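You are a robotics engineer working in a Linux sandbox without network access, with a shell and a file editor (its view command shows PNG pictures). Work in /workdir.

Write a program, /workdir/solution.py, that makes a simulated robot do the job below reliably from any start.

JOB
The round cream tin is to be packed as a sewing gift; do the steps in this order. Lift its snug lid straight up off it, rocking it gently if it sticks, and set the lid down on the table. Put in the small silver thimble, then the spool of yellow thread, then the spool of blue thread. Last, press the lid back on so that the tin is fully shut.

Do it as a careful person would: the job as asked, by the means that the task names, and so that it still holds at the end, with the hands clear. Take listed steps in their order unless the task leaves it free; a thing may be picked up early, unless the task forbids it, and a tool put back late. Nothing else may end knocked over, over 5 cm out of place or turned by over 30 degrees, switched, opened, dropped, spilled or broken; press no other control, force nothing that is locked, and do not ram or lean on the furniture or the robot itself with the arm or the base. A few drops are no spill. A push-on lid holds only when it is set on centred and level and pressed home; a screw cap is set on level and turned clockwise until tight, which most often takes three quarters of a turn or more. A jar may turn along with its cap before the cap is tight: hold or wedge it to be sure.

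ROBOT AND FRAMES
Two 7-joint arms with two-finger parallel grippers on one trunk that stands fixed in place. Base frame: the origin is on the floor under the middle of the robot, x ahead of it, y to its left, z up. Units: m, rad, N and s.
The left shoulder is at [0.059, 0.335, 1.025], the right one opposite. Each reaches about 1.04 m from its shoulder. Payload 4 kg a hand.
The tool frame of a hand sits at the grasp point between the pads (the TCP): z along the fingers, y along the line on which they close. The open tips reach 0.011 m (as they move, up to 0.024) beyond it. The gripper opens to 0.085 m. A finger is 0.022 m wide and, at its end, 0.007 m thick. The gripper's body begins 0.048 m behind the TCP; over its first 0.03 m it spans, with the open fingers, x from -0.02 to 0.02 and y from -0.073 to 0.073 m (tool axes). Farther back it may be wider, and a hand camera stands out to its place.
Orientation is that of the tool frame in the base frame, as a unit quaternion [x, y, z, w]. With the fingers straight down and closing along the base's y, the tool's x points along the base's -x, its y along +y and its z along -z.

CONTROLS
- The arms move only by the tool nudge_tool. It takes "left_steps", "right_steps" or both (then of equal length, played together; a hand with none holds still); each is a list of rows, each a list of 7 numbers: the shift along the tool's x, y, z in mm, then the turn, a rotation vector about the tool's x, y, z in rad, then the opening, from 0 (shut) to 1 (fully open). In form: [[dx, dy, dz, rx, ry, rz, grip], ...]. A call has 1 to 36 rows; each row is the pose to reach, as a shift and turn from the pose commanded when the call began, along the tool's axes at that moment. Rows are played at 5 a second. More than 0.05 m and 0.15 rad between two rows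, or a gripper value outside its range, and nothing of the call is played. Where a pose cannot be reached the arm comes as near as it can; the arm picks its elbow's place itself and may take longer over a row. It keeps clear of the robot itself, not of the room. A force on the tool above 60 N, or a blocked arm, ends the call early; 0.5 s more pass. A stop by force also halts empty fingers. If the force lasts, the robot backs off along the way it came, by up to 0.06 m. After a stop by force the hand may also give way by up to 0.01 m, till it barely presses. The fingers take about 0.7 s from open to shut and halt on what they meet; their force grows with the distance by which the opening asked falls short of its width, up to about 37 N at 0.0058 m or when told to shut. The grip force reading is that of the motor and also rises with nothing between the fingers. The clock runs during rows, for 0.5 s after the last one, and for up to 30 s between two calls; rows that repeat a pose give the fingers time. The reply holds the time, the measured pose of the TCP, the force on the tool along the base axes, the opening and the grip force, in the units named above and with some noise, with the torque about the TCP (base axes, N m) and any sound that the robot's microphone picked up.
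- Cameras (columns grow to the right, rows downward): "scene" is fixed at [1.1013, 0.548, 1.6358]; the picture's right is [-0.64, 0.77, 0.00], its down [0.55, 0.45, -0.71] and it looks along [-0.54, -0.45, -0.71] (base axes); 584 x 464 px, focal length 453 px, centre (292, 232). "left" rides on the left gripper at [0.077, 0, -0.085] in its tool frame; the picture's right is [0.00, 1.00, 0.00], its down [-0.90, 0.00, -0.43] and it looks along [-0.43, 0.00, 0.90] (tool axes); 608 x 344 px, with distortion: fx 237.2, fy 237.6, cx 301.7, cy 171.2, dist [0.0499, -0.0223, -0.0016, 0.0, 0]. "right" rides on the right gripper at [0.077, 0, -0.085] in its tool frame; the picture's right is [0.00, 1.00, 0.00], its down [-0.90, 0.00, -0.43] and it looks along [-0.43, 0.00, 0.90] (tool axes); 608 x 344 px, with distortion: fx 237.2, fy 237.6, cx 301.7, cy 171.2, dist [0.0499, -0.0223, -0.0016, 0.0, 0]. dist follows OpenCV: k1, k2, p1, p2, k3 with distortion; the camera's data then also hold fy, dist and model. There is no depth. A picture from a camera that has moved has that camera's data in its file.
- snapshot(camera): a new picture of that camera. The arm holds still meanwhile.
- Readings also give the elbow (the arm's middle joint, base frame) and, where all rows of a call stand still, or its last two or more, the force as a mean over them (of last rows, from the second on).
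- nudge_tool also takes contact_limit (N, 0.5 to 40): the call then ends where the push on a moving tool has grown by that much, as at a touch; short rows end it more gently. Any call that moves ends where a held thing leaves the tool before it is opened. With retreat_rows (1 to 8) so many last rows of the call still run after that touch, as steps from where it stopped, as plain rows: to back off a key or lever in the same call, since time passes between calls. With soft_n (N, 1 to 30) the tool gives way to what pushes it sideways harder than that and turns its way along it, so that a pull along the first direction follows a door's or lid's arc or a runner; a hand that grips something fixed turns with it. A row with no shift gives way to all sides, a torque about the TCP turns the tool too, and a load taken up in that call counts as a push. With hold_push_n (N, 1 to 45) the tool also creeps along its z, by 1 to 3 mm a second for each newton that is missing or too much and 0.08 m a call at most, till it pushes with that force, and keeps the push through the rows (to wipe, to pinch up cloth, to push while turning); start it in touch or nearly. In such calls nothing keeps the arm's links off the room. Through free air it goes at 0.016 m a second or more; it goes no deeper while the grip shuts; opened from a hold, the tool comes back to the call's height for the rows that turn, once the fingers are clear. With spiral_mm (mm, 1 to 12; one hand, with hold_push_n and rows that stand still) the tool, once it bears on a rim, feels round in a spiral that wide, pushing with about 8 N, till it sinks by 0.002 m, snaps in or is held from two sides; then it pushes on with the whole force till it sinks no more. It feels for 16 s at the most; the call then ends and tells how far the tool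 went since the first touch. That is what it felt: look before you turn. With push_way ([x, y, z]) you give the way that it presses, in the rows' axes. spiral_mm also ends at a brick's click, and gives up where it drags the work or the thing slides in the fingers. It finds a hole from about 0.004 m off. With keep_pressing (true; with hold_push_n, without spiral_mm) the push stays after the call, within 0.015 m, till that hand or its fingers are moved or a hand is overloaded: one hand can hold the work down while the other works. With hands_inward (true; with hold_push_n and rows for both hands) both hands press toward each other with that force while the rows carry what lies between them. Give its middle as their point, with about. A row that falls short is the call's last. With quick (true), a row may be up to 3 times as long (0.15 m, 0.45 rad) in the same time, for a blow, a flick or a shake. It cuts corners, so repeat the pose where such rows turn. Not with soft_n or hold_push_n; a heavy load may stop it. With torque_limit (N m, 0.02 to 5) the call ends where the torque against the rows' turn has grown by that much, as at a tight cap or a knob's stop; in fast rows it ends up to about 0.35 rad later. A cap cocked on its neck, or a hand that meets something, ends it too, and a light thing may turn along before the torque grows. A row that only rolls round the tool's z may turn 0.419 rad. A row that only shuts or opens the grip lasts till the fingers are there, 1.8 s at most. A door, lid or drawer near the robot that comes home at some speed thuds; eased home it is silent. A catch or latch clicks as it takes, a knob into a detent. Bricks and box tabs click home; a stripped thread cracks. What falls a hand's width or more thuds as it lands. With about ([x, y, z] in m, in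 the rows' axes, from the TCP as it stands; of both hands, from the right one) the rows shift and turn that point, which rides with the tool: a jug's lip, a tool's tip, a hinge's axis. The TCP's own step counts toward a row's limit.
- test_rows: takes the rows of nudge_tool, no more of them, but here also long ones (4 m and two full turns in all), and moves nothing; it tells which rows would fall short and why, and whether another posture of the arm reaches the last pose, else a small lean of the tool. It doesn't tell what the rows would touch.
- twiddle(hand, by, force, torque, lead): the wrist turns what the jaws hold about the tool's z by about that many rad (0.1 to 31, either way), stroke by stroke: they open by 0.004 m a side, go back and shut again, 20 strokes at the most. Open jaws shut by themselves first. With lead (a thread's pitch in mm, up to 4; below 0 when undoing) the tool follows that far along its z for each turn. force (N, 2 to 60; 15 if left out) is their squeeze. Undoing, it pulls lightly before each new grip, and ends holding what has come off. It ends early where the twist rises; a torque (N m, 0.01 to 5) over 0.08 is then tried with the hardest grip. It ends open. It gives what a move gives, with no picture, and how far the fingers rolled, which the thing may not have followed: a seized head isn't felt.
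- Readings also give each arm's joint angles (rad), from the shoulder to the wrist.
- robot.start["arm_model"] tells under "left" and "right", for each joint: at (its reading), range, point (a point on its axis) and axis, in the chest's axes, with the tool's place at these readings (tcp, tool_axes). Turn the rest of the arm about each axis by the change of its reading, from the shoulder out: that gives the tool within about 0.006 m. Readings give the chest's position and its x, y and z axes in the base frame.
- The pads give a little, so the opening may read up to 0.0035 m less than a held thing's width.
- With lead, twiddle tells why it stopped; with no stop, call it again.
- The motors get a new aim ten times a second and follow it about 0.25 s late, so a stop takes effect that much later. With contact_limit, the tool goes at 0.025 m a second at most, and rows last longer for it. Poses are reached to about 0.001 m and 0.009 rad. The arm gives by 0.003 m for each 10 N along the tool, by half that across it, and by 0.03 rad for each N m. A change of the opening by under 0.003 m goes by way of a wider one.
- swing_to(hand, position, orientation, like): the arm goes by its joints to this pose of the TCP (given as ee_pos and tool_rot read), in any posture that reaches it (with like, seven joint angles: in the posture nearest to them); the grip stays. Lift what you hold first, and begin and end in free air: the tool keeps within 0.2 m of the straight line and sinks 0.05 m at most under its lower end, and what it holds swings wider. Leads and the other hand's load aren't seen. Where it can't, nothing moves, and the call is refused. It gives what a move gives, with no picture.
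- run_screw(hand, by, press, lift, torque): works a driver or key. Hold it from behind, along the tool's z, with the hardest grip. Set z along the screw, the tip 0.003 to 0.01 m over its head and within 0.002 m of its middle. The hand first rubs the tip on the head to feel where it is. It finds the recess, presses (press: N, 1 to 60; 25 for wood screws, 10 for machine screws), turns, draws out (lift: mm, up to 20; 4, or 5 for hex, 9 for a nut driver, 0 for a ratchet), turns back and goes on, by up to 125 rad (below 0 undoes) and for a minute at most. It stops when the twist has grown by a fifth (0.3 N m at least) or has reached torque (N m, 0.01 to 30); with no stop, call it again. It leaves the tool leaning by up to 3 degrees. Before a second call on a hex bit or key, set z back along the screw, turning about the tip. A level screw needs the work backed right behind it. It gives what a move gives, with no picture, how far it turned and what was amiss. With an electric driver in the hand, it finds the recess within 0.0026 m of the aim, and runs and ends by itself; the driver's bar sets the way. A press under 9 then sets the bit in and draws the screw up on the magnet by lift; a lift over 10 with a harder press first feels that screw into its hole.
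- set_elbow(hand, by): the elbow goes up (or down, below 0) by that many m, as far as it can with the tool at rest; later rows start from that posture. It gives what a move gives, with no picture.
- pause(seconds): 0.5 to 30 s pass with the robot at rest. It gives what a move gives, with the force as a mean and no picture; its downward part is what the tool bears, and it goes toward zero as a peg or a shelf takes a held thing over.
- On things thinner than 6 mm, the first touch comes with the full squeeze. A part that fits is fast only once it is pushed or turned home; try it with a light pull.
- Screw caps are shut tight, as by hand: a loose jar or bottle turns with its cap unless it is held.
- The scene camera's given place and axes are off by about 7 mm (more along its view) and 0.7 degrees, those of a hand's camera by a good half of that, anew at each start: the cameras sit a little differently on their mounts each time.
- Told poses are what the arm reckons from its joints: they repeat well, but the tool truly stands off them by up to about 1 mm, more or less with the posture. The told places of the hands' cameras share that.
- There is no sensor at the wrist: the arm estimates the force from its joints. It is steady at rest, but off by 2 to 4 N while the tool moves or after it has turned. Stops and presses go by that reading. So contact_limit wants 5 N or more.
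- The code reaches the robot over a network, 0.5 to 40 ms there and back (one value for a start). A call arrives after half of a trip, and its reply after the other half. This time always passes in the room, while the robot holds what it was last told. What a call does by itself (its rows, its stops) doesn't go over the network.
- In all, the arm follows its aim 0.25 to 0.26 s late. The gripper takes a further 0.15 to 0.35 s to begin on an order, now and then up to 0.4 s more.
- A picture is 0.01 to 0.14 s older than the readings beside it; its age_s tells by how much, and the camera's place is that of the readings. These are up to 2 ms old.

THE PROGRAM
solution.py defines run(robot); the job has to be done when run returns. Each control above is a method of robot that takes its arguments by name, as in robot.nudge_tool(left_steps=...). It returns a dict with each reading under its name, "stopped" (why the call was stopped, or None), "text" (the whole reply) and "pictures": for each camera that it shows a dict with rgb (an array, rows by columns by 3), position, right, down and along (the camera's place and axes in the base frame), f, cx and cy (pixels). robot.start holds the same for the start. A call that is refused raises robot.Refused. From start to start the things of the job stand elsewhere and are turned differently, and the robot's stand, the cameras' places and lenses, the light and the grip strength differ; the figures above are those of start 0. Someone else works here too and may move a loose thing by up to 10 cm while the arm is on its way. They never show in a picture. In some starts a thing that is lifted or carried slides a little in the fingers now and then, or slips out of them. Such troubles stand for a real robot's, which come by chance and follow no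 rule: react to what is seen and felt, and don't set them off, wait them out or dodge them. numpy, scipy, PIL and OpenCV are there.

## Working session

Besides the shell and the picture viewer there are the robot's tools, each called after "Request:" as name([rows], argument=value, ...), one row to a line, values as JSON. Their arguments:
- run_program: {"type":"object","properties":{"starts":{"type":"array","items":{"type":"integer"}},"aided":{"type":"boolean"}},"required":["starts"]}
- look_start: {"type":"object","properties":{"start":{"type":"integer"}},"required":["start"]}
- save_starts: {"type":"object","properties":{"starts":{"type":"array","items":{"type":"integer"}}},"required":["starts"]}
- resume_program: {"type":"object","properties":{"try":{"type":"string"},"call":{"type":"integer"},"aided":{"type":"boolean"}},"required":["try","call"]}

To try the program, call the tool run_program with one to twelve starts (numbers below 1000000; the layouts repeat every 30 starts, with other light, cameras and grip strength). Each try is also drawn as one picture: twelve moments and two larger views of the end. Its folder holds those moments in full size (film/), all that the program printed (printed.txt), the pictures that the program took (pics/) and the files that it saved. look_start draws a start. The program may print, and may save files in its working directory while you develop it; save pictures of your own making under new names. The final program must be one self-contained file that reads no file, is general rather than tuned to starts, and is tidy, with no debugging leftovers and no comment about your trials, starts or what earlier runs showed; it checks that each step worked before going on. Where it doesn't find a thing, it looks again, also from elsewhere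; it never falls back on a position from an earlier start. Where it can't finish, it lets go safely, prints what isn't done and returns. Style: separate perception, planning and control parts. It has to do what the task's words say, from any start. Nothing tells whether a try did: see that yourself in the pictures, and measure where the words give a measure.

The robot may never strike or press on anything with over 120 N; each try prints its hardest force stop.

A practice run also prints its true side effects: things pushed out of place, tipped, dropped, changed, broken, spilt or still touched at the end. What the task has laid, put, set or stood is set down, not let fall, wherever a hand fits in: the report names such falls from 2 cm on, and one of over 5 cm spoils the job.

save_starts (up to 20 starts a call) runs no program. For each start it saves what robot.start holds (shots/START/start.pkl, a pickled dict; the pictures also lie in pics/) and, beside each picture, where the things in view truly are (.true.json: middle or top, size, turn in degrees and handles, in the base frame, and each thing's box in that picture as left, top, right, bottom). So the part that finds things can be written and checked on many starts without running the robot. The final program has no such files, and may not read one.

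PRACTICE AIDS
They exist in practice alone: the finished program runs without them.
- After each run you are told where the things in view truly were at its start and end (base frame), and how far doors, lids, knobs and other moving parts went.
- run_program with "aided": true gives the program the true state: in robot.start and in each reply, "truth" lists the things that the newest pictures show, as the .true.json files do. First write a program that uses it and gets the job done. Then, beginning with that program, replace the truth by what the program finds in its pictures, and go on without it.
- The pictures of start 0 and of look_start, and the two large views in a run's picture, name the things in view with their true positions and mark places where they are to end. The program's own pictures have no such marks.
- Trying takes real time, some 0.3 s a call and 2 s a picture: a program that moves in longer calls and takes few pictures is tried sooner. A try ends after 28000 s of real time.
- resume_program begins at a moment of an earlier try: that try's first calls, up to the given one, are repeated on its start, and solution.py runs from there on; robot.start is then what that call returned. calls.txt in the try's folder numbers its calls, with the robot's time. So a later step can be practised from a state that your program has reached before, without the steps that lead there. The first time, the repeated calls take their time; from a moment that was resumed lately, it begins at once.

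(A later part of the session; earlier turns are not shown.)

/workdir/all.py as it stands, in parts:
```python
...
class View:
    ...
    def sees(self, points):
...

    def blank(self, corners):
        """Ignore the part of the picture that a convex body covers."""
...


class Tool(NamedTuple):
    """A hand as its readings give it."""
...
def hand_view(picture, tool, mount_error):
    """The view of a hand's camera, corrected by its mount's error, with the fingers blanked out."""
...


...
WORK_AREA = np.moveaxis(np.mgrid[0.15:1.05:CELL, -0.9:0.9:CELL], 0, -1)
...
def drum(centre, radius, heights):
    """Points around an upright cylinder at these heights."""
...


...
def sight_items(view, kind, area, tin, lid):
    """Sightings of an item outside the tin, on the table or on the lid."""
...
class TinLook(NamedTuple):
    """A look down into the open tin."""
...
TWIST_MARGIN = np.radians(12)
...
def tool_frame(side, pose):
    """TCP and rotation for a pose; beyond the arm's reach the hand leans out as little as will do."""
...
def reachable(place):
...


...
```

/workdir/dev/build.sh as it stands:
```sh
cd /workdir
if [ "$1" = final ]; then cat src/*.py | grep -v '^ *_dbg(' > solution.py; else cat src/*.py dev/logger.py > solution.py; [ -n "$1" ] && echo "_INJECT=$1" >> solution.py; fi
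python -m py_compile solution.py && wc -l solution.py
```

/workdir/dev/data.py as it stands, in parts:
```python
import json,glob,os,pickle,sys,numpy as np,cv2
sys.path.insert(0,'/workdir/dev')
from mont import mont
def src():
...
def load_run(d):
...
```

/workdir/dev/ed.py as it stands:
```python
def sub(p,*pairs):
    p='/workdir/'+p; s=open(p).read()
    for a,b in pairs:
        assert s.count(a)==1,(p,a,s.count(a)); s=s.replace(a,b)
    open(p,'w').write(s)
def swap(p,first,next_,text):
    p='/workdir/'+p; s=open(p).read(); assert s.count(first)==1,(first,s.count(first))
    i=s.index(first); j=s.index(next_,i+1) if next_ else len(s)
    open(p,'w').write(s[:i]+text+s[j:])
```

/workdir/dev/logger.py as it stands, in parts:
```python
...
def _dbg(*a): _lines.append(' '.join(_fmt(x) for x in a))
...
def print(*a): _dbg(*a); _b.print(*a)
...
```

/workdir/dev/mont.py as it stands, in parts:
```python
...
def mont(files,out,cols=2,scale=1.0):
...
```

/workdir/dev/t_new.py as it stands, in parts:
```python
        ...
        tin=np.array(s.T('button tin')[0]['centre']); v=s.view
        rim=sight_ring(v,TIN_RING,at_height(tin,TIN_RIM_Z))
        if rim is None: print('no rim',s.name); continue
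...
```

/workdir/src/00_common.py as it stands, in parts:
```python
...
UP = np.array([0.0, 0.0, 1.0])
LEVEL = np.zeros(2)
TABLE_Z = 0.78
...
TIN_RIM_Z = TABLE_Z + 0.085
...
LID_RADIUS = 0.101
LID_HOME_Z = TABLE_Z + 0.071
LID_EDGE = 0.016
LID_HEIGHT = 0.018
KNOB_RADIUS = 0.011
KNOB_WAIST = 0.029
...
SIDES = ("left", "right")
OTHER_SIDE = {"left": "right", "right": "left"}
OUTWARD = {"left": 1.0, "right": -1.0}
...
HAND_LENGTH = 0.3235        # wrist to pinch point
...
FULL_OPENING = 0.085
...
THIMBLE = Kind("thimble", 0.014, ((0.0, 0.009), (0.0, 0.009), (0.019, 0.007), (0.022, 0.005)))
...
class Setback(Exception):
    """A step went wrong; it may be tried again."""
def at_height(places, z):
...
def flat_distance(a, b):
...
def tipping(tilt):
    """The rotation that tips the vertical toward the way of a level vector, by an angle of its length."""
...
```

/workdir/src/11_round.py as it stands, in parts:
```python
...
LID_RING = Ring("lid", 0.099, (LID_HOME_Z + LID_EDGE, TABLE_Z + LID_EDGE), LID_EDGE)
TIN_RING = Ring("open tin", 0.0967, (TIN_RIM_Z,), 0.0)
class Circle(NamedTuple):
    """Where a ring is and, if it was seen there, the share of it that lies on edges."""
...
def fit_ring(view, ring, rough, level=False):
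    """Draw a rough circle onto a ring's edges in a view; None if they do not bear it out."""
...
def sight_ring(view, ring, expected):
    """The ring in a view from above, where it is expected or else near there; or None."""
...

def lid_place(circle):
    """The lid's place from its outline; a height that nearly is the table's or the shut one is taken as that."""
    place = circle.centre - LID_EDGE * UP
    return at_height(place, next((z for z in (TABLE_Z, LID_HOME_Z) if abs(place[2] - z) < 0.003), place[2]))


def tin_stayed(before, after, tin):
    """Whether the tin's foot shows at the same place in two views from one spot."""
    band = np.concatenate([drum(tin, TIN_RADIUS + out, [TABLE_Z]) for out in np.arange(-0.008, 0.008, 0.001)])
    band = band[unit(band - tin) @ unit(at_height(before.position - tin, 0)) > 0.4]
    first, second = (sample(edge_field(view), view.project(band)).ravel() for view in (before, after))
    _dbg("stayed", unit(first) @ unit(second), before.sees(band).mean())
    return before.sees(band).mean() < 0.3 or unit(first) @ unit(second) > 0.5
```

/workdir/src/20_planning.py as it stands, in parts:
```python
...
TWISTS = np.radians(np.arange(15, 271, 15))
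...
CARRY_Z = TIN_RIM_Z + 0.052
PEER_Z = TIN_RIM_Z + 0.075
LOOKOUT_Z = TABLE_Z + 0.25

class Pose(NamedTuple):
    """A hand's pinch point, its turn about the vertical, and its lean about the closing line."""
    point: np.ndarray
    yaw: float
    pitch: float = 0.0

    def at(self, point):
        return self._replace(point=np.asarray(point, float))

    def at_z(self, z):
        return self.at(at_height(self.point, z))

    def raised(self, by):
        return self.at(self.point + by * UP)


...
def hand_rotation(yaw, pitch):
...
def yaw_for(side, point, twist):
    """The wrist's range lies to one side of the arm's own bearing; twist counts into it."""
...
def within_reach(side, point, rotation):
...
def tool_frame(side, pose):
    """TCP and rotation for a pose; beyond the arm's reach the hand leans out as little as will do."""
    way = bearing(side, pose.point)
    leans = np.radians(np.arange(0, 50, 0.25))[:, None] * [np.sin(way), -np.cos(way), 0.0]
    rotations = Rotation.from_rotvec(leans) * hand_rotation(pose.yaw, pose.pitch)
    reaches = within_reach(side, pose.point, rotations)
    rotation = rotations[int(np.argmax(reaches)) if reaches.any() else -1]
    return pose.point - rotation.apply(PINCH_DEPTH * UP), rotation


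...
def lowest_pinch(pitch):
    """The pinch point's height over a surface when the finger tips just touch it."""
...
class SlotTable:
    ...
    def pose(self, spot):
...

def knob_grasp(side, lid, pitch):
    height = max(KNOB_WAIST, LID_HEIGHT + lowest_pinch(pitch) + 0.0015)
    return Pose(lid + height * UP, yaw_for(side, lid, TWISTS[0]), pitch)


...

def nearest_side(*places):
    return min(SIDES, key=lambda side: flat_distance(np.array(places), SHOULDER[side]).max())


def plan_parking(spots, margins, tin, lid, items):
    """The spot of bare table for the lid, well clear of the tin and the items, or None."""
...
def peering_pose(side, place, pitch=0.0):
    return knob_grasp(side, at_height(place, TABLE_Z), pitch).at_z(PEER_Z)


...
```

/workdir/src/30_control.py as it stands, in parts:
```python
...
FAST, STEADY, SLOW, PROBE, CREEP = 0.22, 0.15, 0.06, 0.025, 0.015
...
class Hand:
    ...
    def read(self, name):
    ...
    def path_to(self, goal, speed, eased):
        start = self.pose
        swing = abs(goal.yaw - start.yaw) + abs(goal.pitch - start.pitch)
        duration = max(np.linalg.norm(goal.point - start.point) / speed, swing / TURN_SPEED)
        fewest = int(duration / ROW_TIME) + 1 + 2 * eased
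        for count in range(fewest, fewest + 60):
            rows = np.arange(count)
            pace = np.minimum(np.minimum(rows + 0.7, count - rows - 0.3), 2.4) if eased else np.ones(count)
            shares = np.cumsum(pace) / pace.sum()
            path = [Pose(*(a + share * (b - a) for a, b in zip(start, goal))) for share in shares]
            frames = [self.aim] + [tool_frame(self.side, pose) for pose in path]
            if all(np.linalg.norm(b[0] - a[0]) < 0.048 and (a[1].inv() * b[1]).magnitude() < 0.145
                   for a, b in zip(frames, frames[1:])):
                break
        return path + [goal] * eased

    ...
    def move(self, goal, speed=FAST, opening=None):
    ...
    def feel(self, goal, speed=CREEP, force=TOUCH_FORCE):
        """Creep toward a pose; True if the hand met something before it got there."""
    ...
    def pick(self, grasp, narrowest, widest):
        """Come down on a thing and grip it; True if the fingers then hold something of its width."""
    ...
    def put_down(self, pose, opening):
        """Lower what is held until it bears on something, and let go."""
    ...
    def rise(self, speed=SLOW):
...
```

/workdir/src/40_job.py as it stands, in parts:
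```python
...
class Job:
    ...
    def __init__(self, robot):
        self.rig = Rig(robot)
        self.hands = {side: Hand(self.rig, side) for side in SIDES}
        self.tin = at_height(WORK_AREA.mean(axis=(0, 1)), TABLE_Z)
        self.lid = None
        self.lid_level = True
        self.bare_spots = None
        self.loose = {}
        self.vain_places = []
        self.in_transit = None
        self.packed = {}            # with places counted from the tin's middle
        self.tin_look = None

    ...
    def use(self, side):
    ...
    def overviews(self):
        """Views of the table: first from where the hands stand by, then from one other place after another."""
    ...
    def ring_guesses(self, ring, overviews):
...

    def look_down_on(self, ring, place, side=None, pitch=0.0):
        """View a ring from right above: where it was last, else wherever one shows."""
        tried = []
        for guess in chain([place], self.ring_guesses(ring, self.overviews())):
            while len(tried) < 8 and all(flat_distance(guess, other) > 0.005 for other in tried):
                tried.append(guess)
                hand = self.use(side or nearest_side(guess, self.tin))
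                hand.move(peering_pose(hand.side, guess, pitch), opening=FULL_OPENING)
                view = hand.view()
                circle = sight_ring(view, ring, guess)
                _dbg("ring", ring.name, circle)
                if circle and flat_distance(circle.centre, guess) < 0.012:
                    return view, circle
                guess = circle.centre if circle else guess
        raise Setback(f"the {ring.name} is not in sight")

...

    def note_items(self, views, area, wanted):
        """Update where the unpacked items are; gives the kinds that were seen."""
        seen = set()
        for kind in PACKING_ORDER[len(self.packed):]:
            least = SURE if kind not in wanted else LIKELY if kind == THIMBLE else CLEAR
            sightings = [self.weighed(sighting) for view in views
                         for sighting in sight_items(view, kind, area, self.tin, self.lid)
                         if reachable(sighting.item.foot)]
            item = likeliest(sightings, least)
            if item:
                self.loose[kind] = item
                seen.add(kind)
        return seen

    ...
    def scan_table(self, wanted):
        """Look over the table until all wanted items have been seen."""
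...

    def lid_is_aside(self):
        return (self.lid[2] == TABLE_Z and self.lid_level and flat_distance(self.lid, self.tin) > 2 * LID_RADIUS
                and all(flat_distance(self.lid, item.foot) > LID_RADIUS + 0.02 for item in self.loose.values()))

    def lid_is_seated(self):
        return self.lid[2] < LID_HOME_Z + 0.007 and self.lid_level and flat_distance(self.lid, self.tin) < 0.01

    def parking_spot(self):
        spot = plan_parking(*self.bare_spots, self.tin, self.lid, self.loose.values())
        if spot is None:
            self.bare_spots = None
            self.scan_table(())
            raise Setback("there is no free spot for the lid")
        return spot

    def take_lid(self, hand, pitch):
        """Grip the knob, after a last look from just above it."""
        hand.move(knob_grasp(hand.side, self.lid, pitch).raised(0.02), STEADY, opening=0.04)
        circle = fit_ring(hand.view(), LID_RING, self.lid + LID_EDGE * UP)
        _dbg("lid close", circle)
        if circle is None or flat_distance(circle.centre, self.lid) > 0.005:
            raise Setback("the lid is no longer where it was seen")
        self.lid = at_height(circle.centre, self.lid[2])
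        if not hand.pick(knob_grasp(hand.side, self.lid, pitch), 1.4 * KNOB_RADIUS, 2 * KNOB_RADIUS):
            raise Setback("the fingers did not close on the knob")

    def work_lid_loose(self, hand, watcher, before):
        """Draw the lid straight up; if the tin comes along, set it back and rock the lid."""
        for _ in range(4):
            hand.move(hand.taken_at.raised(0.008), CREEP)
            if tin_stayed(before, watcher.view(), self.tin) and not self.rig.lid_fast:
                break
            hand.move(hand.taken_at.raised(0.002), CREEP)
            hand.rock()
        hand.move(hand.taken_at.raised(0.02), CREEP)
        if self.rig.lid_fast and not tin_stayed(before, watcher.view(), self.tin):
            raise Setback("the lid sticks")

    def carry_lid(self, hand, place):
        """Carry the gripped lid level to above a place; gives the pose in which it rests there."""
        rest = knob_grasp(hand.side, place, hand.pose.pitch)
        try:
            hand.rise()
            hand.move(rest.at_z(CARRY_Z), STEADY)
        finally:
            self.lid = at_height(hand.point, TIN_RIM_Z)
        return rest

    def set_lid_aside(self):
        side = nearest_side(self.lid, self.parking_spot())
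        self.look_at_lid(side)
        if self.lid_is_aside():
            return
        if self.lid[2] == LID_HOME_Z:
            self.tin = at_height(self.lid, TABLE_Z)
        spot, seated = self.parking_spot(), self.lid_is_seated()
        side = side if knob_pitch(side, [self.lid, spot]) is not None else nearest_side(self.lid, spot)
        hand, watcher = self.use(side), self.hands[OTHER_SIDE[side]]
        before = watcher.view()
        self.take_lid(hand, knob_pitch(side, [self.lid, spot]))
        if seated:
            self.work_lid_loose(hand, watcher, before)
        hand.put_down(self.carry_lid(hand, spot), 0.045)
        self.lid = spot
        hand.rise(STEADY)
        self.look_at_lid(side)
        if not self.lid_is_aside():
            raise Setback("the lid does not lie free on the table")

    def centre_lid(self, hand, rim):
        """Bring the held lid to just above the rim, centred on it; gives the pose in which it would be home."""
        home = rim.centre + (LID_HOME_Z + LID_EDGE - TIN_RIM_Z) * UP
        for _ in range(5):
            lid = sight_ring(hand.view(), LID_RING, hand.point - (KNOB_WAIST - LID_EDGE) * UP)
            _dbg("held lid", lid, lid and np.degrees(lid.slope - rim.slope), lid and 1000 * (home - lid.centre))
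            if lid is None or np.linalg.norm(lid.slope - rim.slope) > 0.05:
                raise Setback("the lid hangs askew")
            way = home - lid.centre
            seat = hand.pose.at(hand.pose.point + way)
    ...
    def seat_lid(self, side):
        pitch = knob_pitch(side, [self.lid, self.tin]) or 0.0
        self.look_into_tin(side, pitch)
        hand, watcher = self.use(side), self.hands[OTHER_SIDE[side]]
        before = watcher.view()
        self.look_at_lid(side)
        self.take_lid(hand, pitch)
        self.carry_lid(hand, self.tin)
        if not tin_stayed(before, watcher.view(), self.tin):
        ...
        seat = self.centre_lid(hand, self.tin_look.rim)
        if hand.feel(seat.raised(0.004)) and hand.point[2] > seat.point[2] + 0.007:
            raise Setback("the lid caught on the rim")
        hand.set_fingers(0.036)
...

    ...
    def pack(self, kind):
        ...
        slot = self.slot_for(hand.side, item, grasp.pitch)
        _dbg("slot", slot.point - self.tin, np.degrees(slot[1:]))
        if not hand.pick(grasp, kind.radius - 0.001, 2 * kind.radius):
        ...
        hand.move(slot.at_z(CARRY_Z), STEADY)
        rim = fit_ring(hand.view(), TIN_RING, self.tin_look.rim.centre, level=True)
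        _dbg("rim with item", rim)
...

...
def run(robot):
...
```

```bash
cd /workdir; cat > /tmp/e.py <<'E'
import sys; sys.path.insert(0,'/workdir/dev')
from ed import *
swap('src/11_round.py','def lid_place','def tin_stayed','''def lid_place(circle):
    """The lid's place and tilt from its outline; if it nearly lies flat on the table or shut, it is taken to do so."""
    place = circle.centre - tipping(circle.tilt).apply(LID_EDGE * UP)
    for z in (TABLE_Z, LID_HOME_Z):
        if abs(place[2] - z) < 0.0035 and np.linalg.norm(circle.tilt) < 0.04:
            return at_height(circle.centre, z), LEVEL
    return place, circle.tilt


''')
sub('src/20_planning.py',('''    """A hand's pinch point, its turn about the vertical, and its lean about the closing line."""''','''    """A hand's pinch point, its turn about the vertical, its lean about the closing line, and a tilt of it all."""'''),
('''    pitch: float = 0.0
''','''    pitch: float = 0.0
    tilt: np.ndarray = LEVEL
'''),('self.at(self.point + by * UP)','self.at(self.point + tipping(self.tilt).apply(by * UP))'),
('Rotation.from_rotvec(leans) * hand_rotation','Rotation.from_rotvec(leans) * tipping(pose.tilt) * hand_rotation'),
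('PEER_Z = TIN_RIM_Z + 0.075\n',''),
('''    return knob_grasp(side, at_height(place, TABLE_Z), pitch).at_z(PEER_Z)''','''    return knob_grasp(side, place, pitch).at_z(max(place[2], TIN_RIM_Z) + 0.075)'''))
swap('src/20_planning.py','def knob_grasp','def nearest_side','''def knob_grasp(side, lid, pitch, tilt=LEVEL):
    height = max(KNOB_WAIST, LID_HEIGHT + lowest_pinch(pitch) + 0.0015)
    return Pose(lid, yaw_for(side, lid, TWISTS[0]), pitch, tilt).raised(height)


def knob_pitch(side, places):
    """The least pitch with which this arm can carry the lid level over all these places."""
    for pitch in np.radians(np.arange(0, 31, 3)):
        grasps = [knob_grasp(side, place, pitch).at_z(CARRY_Z + 0.01) for place in places]
        if all(within_reach(side, grasp.point, hand_rotation(grasp.yaw, pitch)) for grasp in grasps):
            break
    return pitch


''')
sub('src/30_control.py',('abs(goal.pitch - start.pitch)\n','abs(goal.pitch - start.pitch) + np.linalg.norm(goal.tilt - start.tilt)\n'))
sub('src/40_job.py',('self.lid_level = True','self.lid_tilt = LEVEL'),
('fit_ring(hand.view(), TIN_RING, self.tin_look.rim.centre, level=True)','fit_ring(hand.view(), TIN_RING, self.tin_look.rim, level=True)'))
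swap('src/40_job.py','    def look_down_on','    def note_items','''    def look_down_on(self, ring, expected, side=None, pitch=0.0):
        """View a ring from right above: where it was last, else wherever one shows."""
        tried = []
        for guess in chain([expected], map(Circle, self.ring_guesses(ring, self.overviews()))):
            while len(tried) < 8 and all(flat_distance(guess.centre, other) > 0.005 for other in tried):
                tried.append(guess.centre)
                hand = self.use(side or nearest_side(guess.centre, self.tin))
                hand.move(peering_pose(hand.side, guess.centre, pitch), opening=FULL_OPENING)
                view = hand.view()
                circle = sight_ring(view, ring, guess)
                _dbg("ring", ring.name, circle)
                if circle and flat_distance(circle.centre, guess.centre) < 0.012:
                    return view, circle
                guess = circle or guess
        raise Setback(f"the {ring.name} is not in sight")

    def lid_outline(self):
        return Circle(self.lid + tipping(self.lid_tilt).apply(LID_EDGE * UP), self.lid_tilt)

    def look_at_lid(self, side=None):
        _, circle = self.look_down_on(LID_RING, self.lid_outline(), side)
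        self.lid, self.lid_tilt = lid_place(circle)

    def look_into_tin(self, side, pitch=0.0):
        view, rim = self.look_down_on(TIN_RING, Circle(at_height(self.tin, TIN_RIM_Z)), side, pitch)
        self.tin, self.tin_look = at_height(rim.centre, TABLE_Z), TinLook(side, view, rim)

''')
swap('src/40_job.py','    def lid_is_aside','    def work_lid_loose','''    def lid_is_aside(self):
        return (self.lid[2] == TABLE_Z and flat_distance(self.lid, self.tin) > 2 * LID_RADIUS
                and all(flat_distance(self.lid, item.foot) > LID_RADIUS + 0.02 for item in self.loose.values()))

    def lid_is_seated(self):
        return (abs(self.lid[2] - LID_HOME_Z) < 0.007 and np.linalg.norm(self.lid_tilt) < 0.04
                and flat_distance(self.lid, self.tin) < 0.01)

    def lid_wrist(self):
        """About where the wrist is when a hand grips the knob."""
        return self.lid + tipping(self.lid_tilt).apply(HAND_LENGTH * UP)

    def parking_spot(self):
        spot = plan_parking(*self.bare_spots, self.tin, self.lid_wrist(), self.loose.values())
        if spot is None:
            self.bare_spots = None
            self.scan_table(())
            raise Setback("there is no free spot for the lid")
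        return spot

    def take_lid(self, hand, pitch):
        """Grip the knob, after a last look from just above it."""
        hand.move(knob_grasp(hand.side, self.lid, pitch, self.lid_tilt).raised(0.02), STEADY, opening=0.04)
        circle = fit_ring(hand.view(), LID_RING, self.lid_outline())
        _dbg("lid close", circle)
        if circle is None or flat_distance(circle.centre, self.lid_outline().centre) > 0.006:
            raise Setback("the lid is no longer where it was seen")
        self.lid, self.lid_tilt = lid_place(circle)
        if not hand.pick(knob_grasp(hand.side, self.lid, pitch, self.lid_tilt), 1.4 * KNOB_RADIUS, 2 * KNOB_RADIUS):
            raise Setback("the fingers did not close on the knob")

''')
swap('src/40_job.py','    def carry_lid','        self.look_into_tin(side, pitch)','''    def carry_lid(self, hand, place):
        """Carry the gripped lid level to above a place; gives the pose in which it rests there."""
        rest = knob_grasp(hand.side, place, hand.pose.pitch)
        try:
            hand.rise()
            if hand.pose.tilt.any():
                hand.move(hand.pose._replace(tilt=LEVEL))
            hand.move(rest.at_z(CARRY_Z), STEADY)
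        finally:
            self.lid, self.lid_tilt = hand.point - KNOB_WAIST * UP, LEVEL
        return rest

    def set_lid_aside(self):
        side = None
        for _ in range(2):
            if side != nearest_side(self.lid_wrist(), self.parking_spot()):
                side = nearest_side(self.lid_wrist(), self.parking_spot())
                self.look_at_lid(side)
        spot, seated = self.parking_spot(), self.lid_is_seated()
        hand, watcher = self.hands[side], self.hands[OTHER_SIDE[side]]
        before = watcher.view()
        self.take_lid(hand, knob_pitch(side, [self.lid, self.lid_wrist(), spot]))
        if seated:
            self.work_lid_loose(hand, watcher, before)
        hand.put_down(self.carry_lid(hand, spot), 0.045)
        self.lid = spot
        hand.rise(STEADY)
        self.look_at_lid(side)
        if not self.lid_is_aside():
            raise Setback("the lid does not lie free on the table")

    def centre_lid(self, hand, rim):
        """Bring the held lid to just above the rim, level and centred; gives the pose in which it would be home."""
        home = rim.centre + (LID_HOME_Z + LID_EDGE - TIN_RIM_Z) * UP
        for _ in range(6):
            lid = sight_ring(hand.view(), LID_RING, Circle(hand.point - (KNOB_WAIST - LID_EDGE) * UP))
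            _dbg("held lid", lid, lid and np.degrees(lid.tilt - rim.tilt), lid and 1000 * (home - lid.centre))
            if lid is None or np.linalg.norm(lid.tilt - hand.pose.tilt) > 0.2:
                raise Setback("the lid hangs askew")
            way, askew = home - lid.centre, lid.tilt - rim.tilt
            seat = hand.pose.at(hand.pose.point + way)
            if np.linalg.norm(askew) > 0.04:
                hand.move(hand.pose._replace(tilt=hand.pose.tilt - askew), SLOW)
            elif np.hypot(way[0], way[1]) > 0.0008 or way[2] < -0.025:
                hand.move(seat.at(seat.point + 0.022 * UP), SLOW)
            else:
                return seat
        raise Setback("the lid does not settle over the tin")

    def seat_lid(self, side):
        pitch = knob_pitch(side, [self.lid, self.tin])
''')
sub('src/40_job.py',('hand.feel(seat.raised(0.004))','hand.feel(seat.at(seat.point + 0.004 * UP))'),
('''        self.lid, self.lid_tilt = lid_place(circle)

    def look_into_tin''','''        self.lid, self.lid_tilt = lid_place(circle)
        if self.lid[2] == LID_HOME_Z:
            self.tin = at_height(self.lid, TABLE_Z)

    def look_into_tin'''))
sub('dev/logger.py',('x.slope','x.tilt'))
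E
python /tmp/e.py; sed -i 's/sight_ring(v,TIN_RING,at_height(tin,TIN_RIM_Z))/sight_ring(v,TIN_RING,Circle(at_height(tin,TIN_RIM_Z)))/' dev/t_new.py; grep -n "slope\|lid_level" src/*.py
cat > dev/score.py <<'E'
import sys,json,glob,numpy as np,re
# per run: last true places of the job's things (aided runs) and setbacks
for d in sorted(sum([glob.glob('/workdir/runs/%s*'%a) for a in sys.argv[1:]],[])):
    L=json.load(open(d+'/log.json')); tr=open(d+'/trace.txt').read()
    looks=[e for e in L if 'look_into_tin' in e['tag'] and e['truth']]
    s=''
    if looks:
        T=looks[-1]['truth']; tin=[t for t in T if t['name']=='button tin'][0]['centre']
        s=' '.join('%s/%d'%(t['name'][-5:],t['tilt']) for t in T if t['name'] in('thimble','thread spool') and np.hypot(*(np.array(t['centre'])-tin)[:2])<.095)
    print(d.split('/')[-1],s,'|',tr.strip().split('\n')[-1][:40],'| setbacks',tr.count('Setback'))
E
sh dev/build.sh "{'move<carry_lid<set_lid_aside':[1],'move<carry_lid<seat_lid':[1],'move<pack':[1,3,5],'item':(20,260),'lid':(0,260)}"
```

```text
1576 solution.py
```

Request:
run_program(starts=[100,101,103,104,106,108,111,112], aided=true)

```text
start 100: the program crashed; ended at 64 s after 42 calls; force stops 0; side effects: none; picture: runs/013_start100/film.png
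truly, at the start (base frame, m): button tin middle [0.64, 0.0, 0.822], turned -90.0 degrees; thimble middle [0.518, 0.428, 0.791], turned 93.0 degrees; thread spool middle [0.694, -0.148, 0.801], turned -156.0 degrees; thread spool middle [0.602, -0.293, 0.801], turned 36.0 degrees; lid middle [0.64, 0.0, 0.868], turned -90.0 degrees
truly, at the end (base frame, m): button tin middle [0.64, 0.0, 0.822], turned -90.0 degrees; thimble middle [0.57, 0.372, 0.791], turned 80.0 degrees; thread spool middle [0.694, -0.148, 0.801], turned -156.0 degrees; thread spool middle [0.602, -0.293, 0.801], turned 36.0 degrees; lid middle [0.672, 0.243, 0.797], turned -71.0 degrees; white dish middle [0.84, 0.26, 0.79], turned -90.0 degrees; button middle [0.605, 0.04, 0.786], turned 42.0 degrees; button middle [0.65, 0.05, 0.786], turned -90.0 degrees; button middle [0.685, 0.03, 0.786], turned -57.0 degrees
Setback in 'set the lid aside': it slipped from the fingers.
Traceback (most recent call last):
  File "solution.py", line 1574, in run
    try: _run(r)
         ~~~~^^^
  File "solution.py", line 1501, in run
    while undone and job.persist(undone[0], steps[undone[0]]):
                     ~~~~~~~~~~~^^^^^^^^^^^^^^^^^^^^^^^^^^^^^
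  File "solution.py", line 1483, in persist
    step()
    ~~~~^^
  File "solution.py", line 1450, in pack
    grasp = self.home_in(hand, kind, plan[1])
  File "solution.py", line 1423, in home_in
    _dbg("close", kind, [close], np.degrees(grasp[1:]))
                                 ~~~~~~~~~~^^^^^^^^^^^
ValueError: setting an array element with a sequence. The requested array has an inhomogeneous shape after 1 dimensions. The detected shape was (3,) + inhomogeneous part.

start 101: the program crashed; ended at 60 s after 40 calls; force stops 0; side effects: none; picture: runs/013_start101/film.png
truly, at the start (base frame, m): button tin middle [0.64, 0.05, 0.822], turned -90.0 degrees; thimble middle [0.532, 0.459, 0.791], turned -128.0 degrees; thread spool middle [0.54, -0.283, 0.801], turned -130.0 degrees; thread spool middle [0.709, -0.173, 0.801], turned -87.0 degrees; lid middle [0.64, 0.05, 0.868], turned -90.0 degrees
truly, at the end (base frame, m): button tin middle [0.64, 0.05, 0.822], turned -90.0 degrees; thimble middle [0.532, 0.459, 0.791], turned -128.0 degrees; thread spool middle [0.54, -0.283, 0.801], turned -130.0 degrees; thread spool middle [0.709, -0.173, 0.801], turned -87.0 degrees; lid middle [0.641, 0.295, 0.797], turned -65.0 degrees; white dish middle [0.84, 0.31, 0.79], turned -90.0 degrees; button middle [0.605, 0.09, 0.786], turned 42.0 degrees; button middle [0.65, 0.1, 0.786], turned -90.0 degrees; notebook middle [0.92, 0.47, 0.786], turned -84.0 degrees; button middle [0.685, 0.08, 0.786], turned -57.0 degrees; spare crest button middle [0.83, 0.15, 0.785], turned -70.0 degrees
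Setback in 'set the lid aside': it slipped from the fingers.
Traceback (most recent call last):
  File "solution.py", line 1574, in run
    try: _run(r)
         ~~~~^^^
  File "solution.py", line 1501, in run
    while undone and job.persist(undone[0], steps[undone[0]]):
                     ~~~~~~~~~~~^^^^^^^^^^^^^^^^^^^^^^^^^^^^^
  File "solution.py", line 1483, in persist
    step()
    ~~~~^^
  File "solution.py", line 1450, in pack
    grasp = self.home_in(hand, kind, plan[1])
  File "solution.py", line 1423, in home_in
    _dbg("close", kind, [close], np.degrees(grasp[1:]))
                                 ~~~~~~~~~~^^^^^^^^^^^
ValueError: setting an array element with a sequence. The requested array has an inhomogeneous shape after 1 dimensions. The detected shape was (3,) + inhomogeneous part.

start 103: the program crashed; ended at 60 s after 42 calls; force stops 0; side effects: none; picture: runs/013_start103/film.png
truly, at the start (base frame, m): button tin middle [0.64, 0.05, 0.822], turned -90.0 degrees; thimble middle [0.594, 0.476, 0.791], turned -167.0 degrees; thread spool middle [0.616, -0.091, 0.801], turned -32.0 degrees; thread spool middle [0.554, -0.124, 0.801], turned -42.0 degrees; lid middle [0.64, 0.05, 0.868], turned -90.0 degrees
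truly, at the end (base frame, m): button tin middle [0.64, 0.05, 0.822], turned -90.0 degrees; thimble middle [0.594, 0.476, 0.791], turned -167.0 degrees; thread spool middle [0.616, -0.091, 0.801], turned -32.0 degrees; thread spool middle [0.554, -0.124, 0.801], turned -42.0 degrees; lid middle [0.64, 0.295, 0.797], turned -67.0 degrees; white dish middle [0.84, 0.31, 0.79], turned -90.0 degrees; notebook middle [0.92, 0.47, 0.786], turned -84.0 degrees; button middle [0.65, 0.1, 0.786], turned -90.0 degrees; button middle [0.605, 0.09, 0.786], turned 42.0 degrees; button middle [0.685, 0.08, 0.786], turned -57.0 degrees; thread spool middle [0.97, 0.305, 0.801], turned -90.0 degrees; button middle [0.67, 0.0, 0.786], turned 9.0 degrees; spare crest button middle [0.815, 0.11, 0.785], turned 40.0 degrees; spare crest button middle [0.885, 0.16, 0.785], turned -150.0 degrees; button middle [0.695, 0.04, 0.786], turned -24.0 degrees
Setback in 'set the lid aside': it slipped from the fingers.
Traceback (most recent call last):
  File "solution.py", line 1574, in run
    try: _run(r)
         ~~~~^^^
  File "solution.py", line 1501, in run
    while undone and job.persist(undone[0], steps[undone[0]]):
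                     ~~~~~~~~~~~^^^^^^^^^^^^^^^^^^^^^^^^^^^^^
  File "solution.py", line 1483, in persist
    step()
    ~~~~^^
  File "solution.py", line 1450, in pack
    grasp = self.home_in(hand, kind, plan[1])
  File "solution.py", line 1423, in home_in
    _dbg("close", kind, [close], np.degrees(grasp[1:]))
                                 ~~~~~~~~~~^^^^^^^^^^^
ValueError: setting an array element with a sequence. The requested array has an inhomogeneous shape after 1 dimensions. The detected shape was (3,) + inhomogeneous part.

start 104: the program crashed; ended at 59 s after 42 calls; force stops 0; side effects: none; picture: runs/013_start104/film.png
truly, at the start (base frame, m): button tin middle [0.64, 0.05, 0.822], turned -90.0 degrees; thimble middle [0.64, 0.216, 0.791], turned 103.0 degrees; thread spool middle [0.652, -0.322, 0.801], turned 112.0 degrees; thread spool middle [0.513, -0.339, 0.801], turned -82.0 degrees; lid middle [0.64, 0.05, 0.868], turned -90.0 degrees
truly, at the end (base frame, m): button tin middle [0.64, 0.05, 0.822], turned -90.0 degrees; thimble middle [0.64, 0.216, 0.791], turned 103.0 degrees; thread spool middle [0.652, -0.322, 0.801], turned 112.0 degrees; thread spool middle [0.513, -0.339, 0.801], turned -82.0 degrees; button middle [0.65, 0.1, 0.786], turned -90.0 degrees; button middle [0.605, 0.09, 0.786], turned 42.0 degrees; button middle [0.685, 0.08, 0.786], turned -57.0 degrees; lid middle [0.685, 0.378, 0.797], turned -65.0 degrees; button middle [0.695, 0.04, 0.786], turned -24.0 degrees; spare crest button middle [0.83, 0.15, 0.785], turned -70.0 degrees; spare crest button middle [0.815, 0.11, 0.785], turned 40.0 degrees; white dish middle [0.84, 0.31, 0.79], turned -90.0 degrees; spare crest button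 middle [0.885, 0.16, 0.785], turned -150.0 degrees; thread spool middle [0.97, 0.305, 0.801], turned -90.0 degrees; marking chalk middle [1.023, 0.133, 0.786], turned -70.0 degrees; thread spool middle [1.03, 0.31, 0.801], turned -90.0 degrees
Setback in 'set the lid aside': it slipped from the fingers.
Traceback (most recent call last):
  File "solution.py", line 1574, in run
    try: _run(r)
         ~~~~^^^
  File "solution.py", line 1501, in run
    while undone and job.persist(undone[0], steps[undone[0]]):
                     ~~~~~~~~~~~^^^^^^^^^^^^^^^^^^^^^^^^^^^^^
  File "solution.py", line 1483, in persist
    step()
    ~~~~^^
  File "solution.py", line 1450, in pack
    grasp = self.home_in(hand, kind, plan[1])
  File "solution.py", line 1423, in home_in
    _dbg("close", kind, [close], np.degrees(grasp[1:]))
                                 ~~~~~~~~~~^^^^^^^^^^^
ValueError: setting an array element with a sequence. The requested array has an inhomogeneous shape after 1 dimensions. The detected shape was (3,) + inhomogeneous part.

start 106: the program crashed; ended at 64 s after 43 calls; force stops 0; side effects: none; picture: runs/013_start106/film.png
truly, at the start (base frame, m): button tin middle [0.49, 0.05, 0.822], turned -90.0 degrees; thimble middle [0.425, 0.392, 0.791], turned 133.0 degrees; thread spool middle [0.547, -0.111, 0.801], turned -19.0 degrees; thread spool middle [0.472, -0.412, 0.801], turned -54.0 degrees; lid middle [0.49, 0.05, 0.868], turned -90.0 degrees; spare crest button middle [0.665, 0.11, 0.785], turned 40.0 degrees; spare crest button middle [0.68, 0.15, 0.785], turned -70.0 degrees; white dish middle [0.69, 0.31, 0.79], turned -90.0 degrees; spare crest button middle [0.735, 0.16, 0.785], turned -150.0 degrees
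truly, at the end (base frame, m): button tin middle [0.49, 0.05, 0.822], turned -90.0 degrees; thimble middle [0.425, 0.392, 0.791], turned 133.0 degrees; thread spool middle [0.547, -0.111, 0.801], turned -19.0 degrees; thread spool middle [0.472, -0.412, 0.801], turned -54.0 degrees; white dish middle [0.69, 0.31, 0.79], turned -90.0 degrees; button middle [0.5, 0.1, 0.786], turned -90.0 degrees; button middle [0.455, 0.09, 0.786], turned 42.0 degrees; button middle [0.535, 0.08, 0.786], turned -57.0 degrees; spare crest button middle [0.68, 0.15, 0.785], turned -70.0 degrees; notebook middle [0.77, 0.47, 0.786], turned -84.0 degrees; spare crest button middle [0.665, 0.11, 0.785], turned 40.0 degrees; button middle [0.545, 0.04, 0.786], turned -24.0 degrees; lid middle [0.468, -0.578, 0.797], turned -164.0 degrees; spare crest button middle [0.735, 0.16, 0.785], turned -150.0 degrees; button middle [0.52, 0.0, 0.786], turned 9.0 degrees; thread spool middle [0.82, 0.305, 0.801], turned -90.0 degrees
truly, parts that move: chain-nose pliers grip turns from 17 (shut) to 0 (open) degrees: 17 at the start, 17 to 17 on the way, 17 at the end
Setback in 'set the lid aside': it slipped from the fingers.
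Traceback (most recent call last):
  File "solution.py", line 1574, in run
    try: _run(r)
         ~~~~^^^
  File "solution.py", line 1501, in run
    while undone and job.persist(undone[0], steps[undone[0]]):
                     ~~~~~~~~~~~^^^^^^^^^^^^^^^^^^^^^^^^^^^^^
  File "solution.py", line 1483, in persist
    step()
    ~~~~^^
  File "solution.py", line 1450, in pack
    grasp = self.home_in(hand, kind, plan[1])
  File "solution.py", line 1423, in home_in
    _dbg("close", kind, [close], np.degrees(grasp[1:]))
                                 ~~~~~~~~~~^^^^^^^^^^^
ValueError: setting an array element with a sequence. The requested array has an inhomogeneous shape after 1 dimensions. The detected shape was (3,) + inhomogeneous part.

start 108: the program ran to its end; ended at 143 s after 78 calls; force stops 0; side effects: none; picture: runs/013_start108/film.png
truly, at the start (base frame, m): button tin middle [0.64, 0.05, 0.822], turned -90.0 degrees; thimble middle [0.526, 0.183, 0.791], turned 29.0 degrees; thread spool middle [0.598, -0.089, 0.801], turned 121.0 degrees; thread spool middle [0.718, -0.257, 0.801], turned -107.0 degrees; lid middle [0.64, 0.05, 0.868], turned -90.0 degrees
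truly, at the end (base frame, m): button tin middle [0.64, 0.05, 0.822], turned -90.0 degrees; thimble middle [0.526, 0.183, 0.791], turned 29.0 degrees; thread spool middle [0.598, -0.089, 0.801], turned 121.0 degrees; thread spool middle [0.718, -0.257, 0.801], turned -107.0 degrees; lid middle [0.667, 0.293, 0.797], turned -69.0 degrees; button middle [0.605, 0.09, 0.786], turned 42.0 degrees; button middle [0.65, 0.1, 0.786], turned -90.0 degrees; white dish middle [0.84, 0.31, 0.79], turned -90.0 degrees; button middle [0.67, 0.0, 0.786], turned 9.0 degrees; button middle [0.685, 0.08, 0.786], turned -57.0 degrees
truly, parts that move: chain-nose pliers grip turns from 21 (shut) to 0 (open) degrees: 20.8 at the start, 20.8 to 20.8 on the way, 20.8 at the end; chain-nose pliers grip turns from 17 (shut) to 0 (open) degrees: 17 at the start, 17 to 17 on the way, 17 at the end; chain-nose pliers grip turns from 21 (shut) to 0 (open) degrees: 20.8 at the start, 20.8 to 20.8 on the way, 20.8 at the end
Setback in 'set the lid aside': it slipped from the fingers.
Setback in 'put in the thimble': neither hand has room to take it.
Setback in 'put in the thimble': neither hand has room to take it.
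Setback in 'put in the thimble': the right hand has no room to take it.
Setback in 'put in the thimble': neither hand has room to take it.
Setback in 'put in the thimble': neither hand has room to take it.
Setback in 'put in the thimble': neither hand has room to take it.
Setback in 'put in the thimble': neither hand has room to take it.
Not done: put in the thimble, put in the yellow spool, put in the blue spool, press the lid on.

start 111: the program crashed; ended at 61 s after 42 calls; force stops 0; side effects: none; picture: runs/013_start111/film.png
truly, at the start (base frame, m): button tin middle [0.69, -0.05, 0.822], turned -90.0 degrees; thimble middle [0.751, 0.4, 0.791], turned 1.0 degrees; thread spool middle [0.715, -0.229, 0.801], turned 101.0 degrees; thread spool middle [0.683, -0.399, 0.801], turned 98.0 degrees; lid middle [0.69, -0.05, 0.868], turned -90.0 degrees
truly, at the end (base frame, m): button tin middle [0.69, -0.049, 0.822], turned -90.0 degrees; thimble middle [0.751, 0.4, 0.791], turned 1.0 degrees; thread spool middle [0.715, -0.229, 0.801], turned 101.0 degrees; thread spool middle [0.683, -0.399, 0.801], turned 98.0 degrees; lid middle [0.69, 0.197, 0.797], turned -73.0 degrees; notebook middle [0.97, 0.37, 0.786], turned -84.0 degrees; white dish middle [0.89, 0.21, 0.79], turned -90.0 degrees; spare crest button middle [0.88, 0.05, 0.785], turned -70.0 degrees; spare crest button middle [0.935, 0.06, 0.785], turned -150.0 degrees; button middle [0.7, 0.001, 0.786], turned -90.0 degrees; spare crest button middle [0.865, 0.01, 0.785], turned 40.0 degrees; button middle [0.72, -0.099, 0.786], turned 9.0 degrees; button middle [0.655, -0.009, 0.786], turned 42.0 degrees; button middle [0.735, -0.019, 0.786], turned -57.0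 degrees
Setback in 'set the lid aside': it slipped from the fingers.
Traceback (most recent call last):
  File "solution.py", line 1574, in run
    try: _run(r)
         ~~~~^^^
  File "solution.py", line 1501, in run
    while undone and job.persist(undone[0], steps[undone[0]]):
                     ~~~~~~~~~~~^^^^^^^^^^^^^^^^^^^^^^^^^^^^^
  File "solution.py", line 1483, in persist
    step()
    ~~~~^^
  File "solution.py", line 1450, in pack
    grasp = self.home_in(hand, kind, plan[1])
  File "solution.py", line 1423, in home_in
    _dbg("close", kind, [close], np.degrees(grasp[1:]))
                                 ~~~~~~~~~~^^^^^^^^^^^
ValueError: setting an array element with a sequence. The requested array has an inhomogeneous shape after 1 dimensions. The detected shape was (3,) + inhomogeneous part.

start 112: the program crashed; ended at 67 s after 41 calls; force stops 0; side effects: none; picture: runs/013_start112/film.png
truly, at the start (base frame, m): button tin middle [0.69, -0.15, 0.822], turned -90.0 degrees; thimble middle [0.639, 0.311, 0.791], turned -89.0 degrees; thread spool middle [0.679, -0.308, 0.801], turned 13.0 degrees; thread spool middle [0.736, -0.303, 0.801], turned 147.0 degrees; lid middle [0.69, -0.15, 0.868], turned -90.0 degrees
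truly, at the end (base frame, m): button tin middle [0.69, -0.15, 0.822], turned -90.0 degrees; thimble middle [0.639, 0.311, 0.791], turned -89.0 degrees; thread spool middle [0.679, -0.308, 0.801], turned 13.0 degrees; thread spool middle [0.736, -0.303, 0.801], turned 147.0 degrees; lid middle [0.692, -0.48, 0.797], turned -120.0 degrees; white dish middle [0.89, 0.11, 0.79], turned -90.0 degrees; button middle [0.7, -0.1, 0.786], turned -90.0 degrees; button middle [0.72, -0.2, 0.786], turned 9.0 degrees; button middle [0.655, -0.11, 0.786], turned 42.0 degrees; spare crest button middle [0.88, -0.05, 0.785], turned -70.0 degrees; button middle [0.735, -0.12, 0.786], turned -57.0 degrees
truly, parts that move: chain-nose pliers grip turns from 21 (shut) to 0 (open) degrees: 20.8 at the start, 20.8 to 20.8 on the way, 20.8 at the end; chain-nose pliers grip turns from 17 (shut) to 0 (open) degrees: 17 at the start, 17 to 17 on the way, 17 at the end; chain-nose pliers grip turns from 21 (shut) to 0 (open) degrees: 20.8 at the start, 20.8 to 20.8 on the way, 20.8 at the end
Setback in 'set the lid aside': it slipped from the fingers.
Traceback (most recent call last):
  File "solution.py", line 1574, in run
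    try: _run(r)
         ~~~~^^^
  File "solution.py", line 1501, in run
    while undone and job.persist(undone[0], steps[undone[0]]):
                     ~~~~~~~~~~~^^^^^^^^^^^^^^^^^^^^^^^^^^^^^
  File "solution.py", line 1483, in persist
    step()
    ~~~~^^
  File "solution.py", line 1450, in pack
    grasp = self.home_in(hand, kind, plan[1])
  File "solution.py", line 1423, in home_in
    _dbg("close", kind, [close], np.degrees(grasp[1:]))
                                 ~~~~~~~~~~^^^^^^^^^^^
ValueError: setting an array element with a sequence. The requested array has an inhomogeneous shape after 1 dimensions. The detected shape was (3,) + inhomogeneous part.
```

```bash
cd /workdir; sed -i 's/grasp\[1:\]/grasp[1:3]/;s/slot\[1:\]/slot[1:3]/' src/40_job.py; grep -E "^(sight thimble|Setback)" runs/013_start108/trace.txt | head -24; grep -E "^(sight yellow|Setback)" runs/011_start34/trace.txt | head -5 | cut -c1-120;  python - <<'E'
import sys; sys.path.insert(0,'dev')
from data import *
globals().update(src())
a=[s for s in load_run('runs/013_start108') if s.cam=='left' and 'overviews' in s.tag]
import subprocess; subprocess.run(['python','dev/mont.py','v/a.png','2','1']+[s.f for s in a[:2]])
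E
```

```text
sight thimble [0.426, 0.704]L0.0=0.33 [0.394, 0.737]L3.2=0.29
sight thimble [0.78, -0.504]L1.5=0.38 [0.78, -0.367]L1.5=0.31
sight thimble [0.827, 0.151]L1.7=0.41 [0.86, 0.046]L1.7=0.38
Setback in 'set the lid aside': it slipped from the fingers.
Setback in 'put in the thimble': neither hand has room to take it.
sight thimble [0.428, 0.713]L0.1=0.36 [0.395, 0.74]L3.2=0.30
sight thimble [0.78, -0.504]L1.6=0.36 [0.83, -0.188]L1.6=0.34
sight thimble [0.86, 0.046]L1.6=0.38 [0.909, 0.197]=0.32
sight thimble [0.892, 0.039]L4.6=0.50 [0.824, 0.148]L2.4=0.50
Setback in 'put in the thimble': neither hand has room to take it.
sight thimble [0.395, 0.737]L3.2=0.26 [0.424, 0.706]=0.26
sight thimble [0.781, -0.505]L1.6=0.38 [0.781, -0.466]L1.5=0.36
sight thimble [0.86, 0.046]L1.7=0.35 [0.91, 0.197]=0.27
sight thimble [0.825, 0.147]L2.3=0.51 [0.834, 0.041]L1.5=0.45
sight thimble [0.842, -0.408]L3.1=0.64 [0.866, -0.408]L3.2=0.61
sight thimble [0.791, -0.334]L4.7=0.54 [0.846, -0.414]L1.5=0.53
Setback in 'put in the thimble': the right hand has no room to take it.
Setback in 'put in the thimble': neither hand has room to take it.
sight thimble [0.428, 0.706]L0.0=0.29 [0.481, 0.403]L5.5=0.27
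sight thimble [0.78, -0.48]L1.6=0.38 [0.78, -0.503]L1.6=0.36
sight thimble [0.86, 0.046]L1.7=0.41 [0.886, 0.046]L1.5=0.38
Setback in 'put in the thimble': neither hand has room to take it.
sight thimble [0.425, 0.707]=0.28 [0.783, 0.125]L1.7=0.26
sight thimble [0.781, -0.503]L1.6=0.37 [0.782, -0.134]L4.7=0.32
sight yellow spool [([0.841, 0.345, 0.78], 4.8, 0.35), ([0.841, 0.345, 0.78], 4.8, 0.34), ([0.828, 0.468, 0.78], 1.9, 0.
sight yellow spool [([0.636, -0.418, 0.78], None, 0.99), ([0.636, -0.416, 0.78], 4.3, 0.57)]
sight yellow spool [([0.869, 0.118, 0.78], 1.5, 0.42), ([0.806, 0.12, 0.78], 1.4, 0.34), ([0.806, 0.06, 0.78], 4.8, 0.3)
Setback in 'put in the yellow spool': neither hand has room to take it.
sight yellow spool [([0.841, 0.345, 0.78], 4.8, 0.3), ([0.839, 0.321, 0.78], None, 0.25), ([0.828, 0.472, 0.78], 5.1, 0.
```

View /workdir/v/a.png

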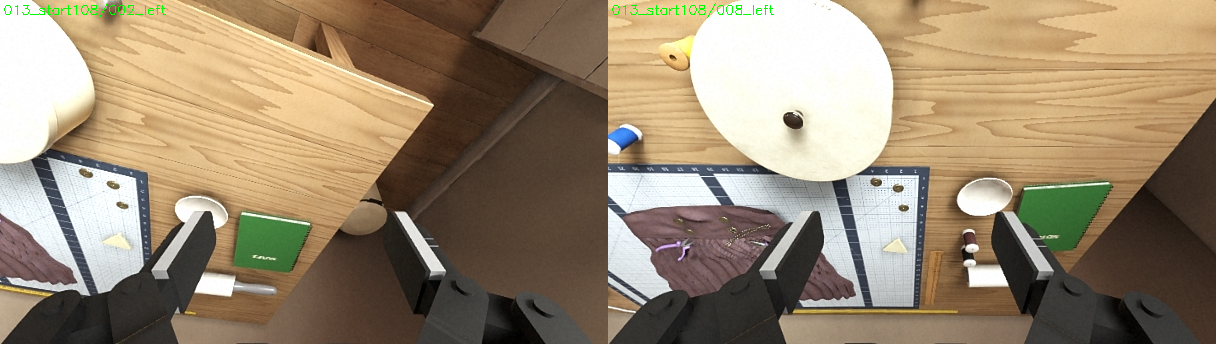

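```bash
cd /workdir; cat > dev/feat.py <<'E'
import sys,pickle; sys.path.insert(0,'dev')
from data import *
globals().update(src())
from multiprocessing import Pool
cv2.setNumThreads(1)
def job(d):
    out=[]; tin=lid=None
    for s in load_run(d):
        if s.T('button tin'): tin=at_height(np.array(s.T('button tin')[0]['centre']),TABLE_Z)
        if s.T('lid'): lid=np.array(s.T('lid')[0]['centre'])-[0,0,.017]; lid[2]=TABLE_Z if lid[2]<.785 else lid[2]
        if s.cam=='scene' or s.k==0 or s.opening<0.08 or not any(t in s.tag for t in('overviews','home_in','look_down','survey','hover','look')): continue
        v=s.view; got=sight_items(v,THIMBLE,WORK_AREA,tin,lid); th=[t for t in s.T('thimble') if flat_distance(t['centre'],tin)>0.1 and t['centre'][2]<0.8]
        keep=[g for g in got if reachable(g.item.foot) and g.score>0.2]
        out.append((d,s.k,tin,lid,th,[(g.item.foot,g.item.heading,g.score) for g in keep]))
    return out
if __name__=='__main__':
    ds=[d for d in sorted(sum([glob.glob('runs/%s*'%a) for a in sys.argv[1:]],[])) if os.path.exists(d+'/log.json')]
    with Pool(2) as p: R=sum(p.map(job,ds),[])
    pickle.dump(R,open('/tmp/cands.pkl','wb')); print(len(R),sum(len(r[-1]) for r in R))
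E
time python dev/feat.py 010 011 012 013
```

```text
336 2638
real	3m16.403s
user	5m57.717s
sys	0m2.961s
```

```bash
cd /workdir; cat > dev/cover.py <<'E'
import sys; sys.path.insert(0,'dev')
from data import *
globals().update(src())
import itertools
def fake(side,pose):
    tcp,R=tool_frame(side,pose)
    p=dict(rgb=np.zeros((344,608,3),np.uint8),position=tcp+R.apply([.077,0,-.085]),right=R.apply([0,1,0]),down=R.apply([-.902,0,-.431]),along=R.apply([-.431,0,.902]),f=250,cx=304,cy=172,dist=[.05,-.02,0,0,0])
    return hand_view(p,Tool(tcp,R,.085),np.zeros(4))
def pose(side,tin,ahead,aside,z,pitch):
    point=at_height(tin[:2]+[ahead,OUTWARD[side]*aside],TABLE_Z+z)
    return Pose(point,OUTWARD[side]*max(OUTWARD[side]*yaw_for(side,point,TWIST_MARGIN),0.0),pitch)
def seen(v,tin,P,near=True):
    v.blank(drum(tin,LID_RADIUS,(TABLE_Z,TIN_RIM_Z)))
    ok=np.ones(P.shape[:-1],bool)
    for o in ([.015,0,0],[-.015,0,0],[0,.015,0],[0,-.015,0],[0,0,.04]): ok&=v.sees(P+o)
    return ok&(flat_distance(P,v.position)<1.3*(v.position[2]-TABLE_Z))
TINS=[np.array([x,y,TABLE_Z]) for x,y in((.64,0),(.64,.1),(.69,-.15),(.49,.05),(.44,.1),(.44,-.1))]
if __name__=='__main__':
    G=np.mgrid[-.14:.125:.02,.12:.49:.02].reshape(2,-1).T
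    res=[]
    for a in itertools.product((-.16,-.12,-.08,-.04),(.3,.35),(.25,.29),(-.05,.05,.15,.25)):
        c=[seen(fake(s,pose(s,t,*a)),t,t+at_height(G*[1,OUTWARD[s]],0)).mean() for t in TINS for s in SIDES]
        res.append((round(np.mean(c),3),round(min(c),2),a))
    for r in sorted(res)[::-1][:12]+[r for r in res if r[2]==(-.12,.35,.25,.25)]: print(*r)
E
python dev/cover.py
```

```text
0.981 0.98 (-0.12, 0.3, 0.29, 0.15)
0.981 0.98 (-0.16, 0.3, 0.29, 0.25)
0.979 0.97 (-0.08, 0.3, 0.29, 0.05)
0.973 0.97 (-0.04, 0.3, 0.29, -0.05)
0.973 0.96 (-0.16, 0.3, 0.29, 0.15)
0.973 0.95 (-0.12, 0.3, 0.29, 0.25)
0.968 0.94 (-0.08, 0.3, 0.29, 0.15)
0.967 0.95 (-0.12, 0.3, 0.25, 0.25)
0.965 0.94 (-0.12, 0.3, 0.29, 0.05)
0.964 0.95 (-0.16, 0.3, 0.25, 0.25)
0.964 0.94 (-0.08, 0.3, 0.29, -0.05)
0.959 0.93 (-0.04, 0.3, 0.29, 0.05)
0.936 0.86 (-0.12, 0.35, 0.25, 0.25)
```

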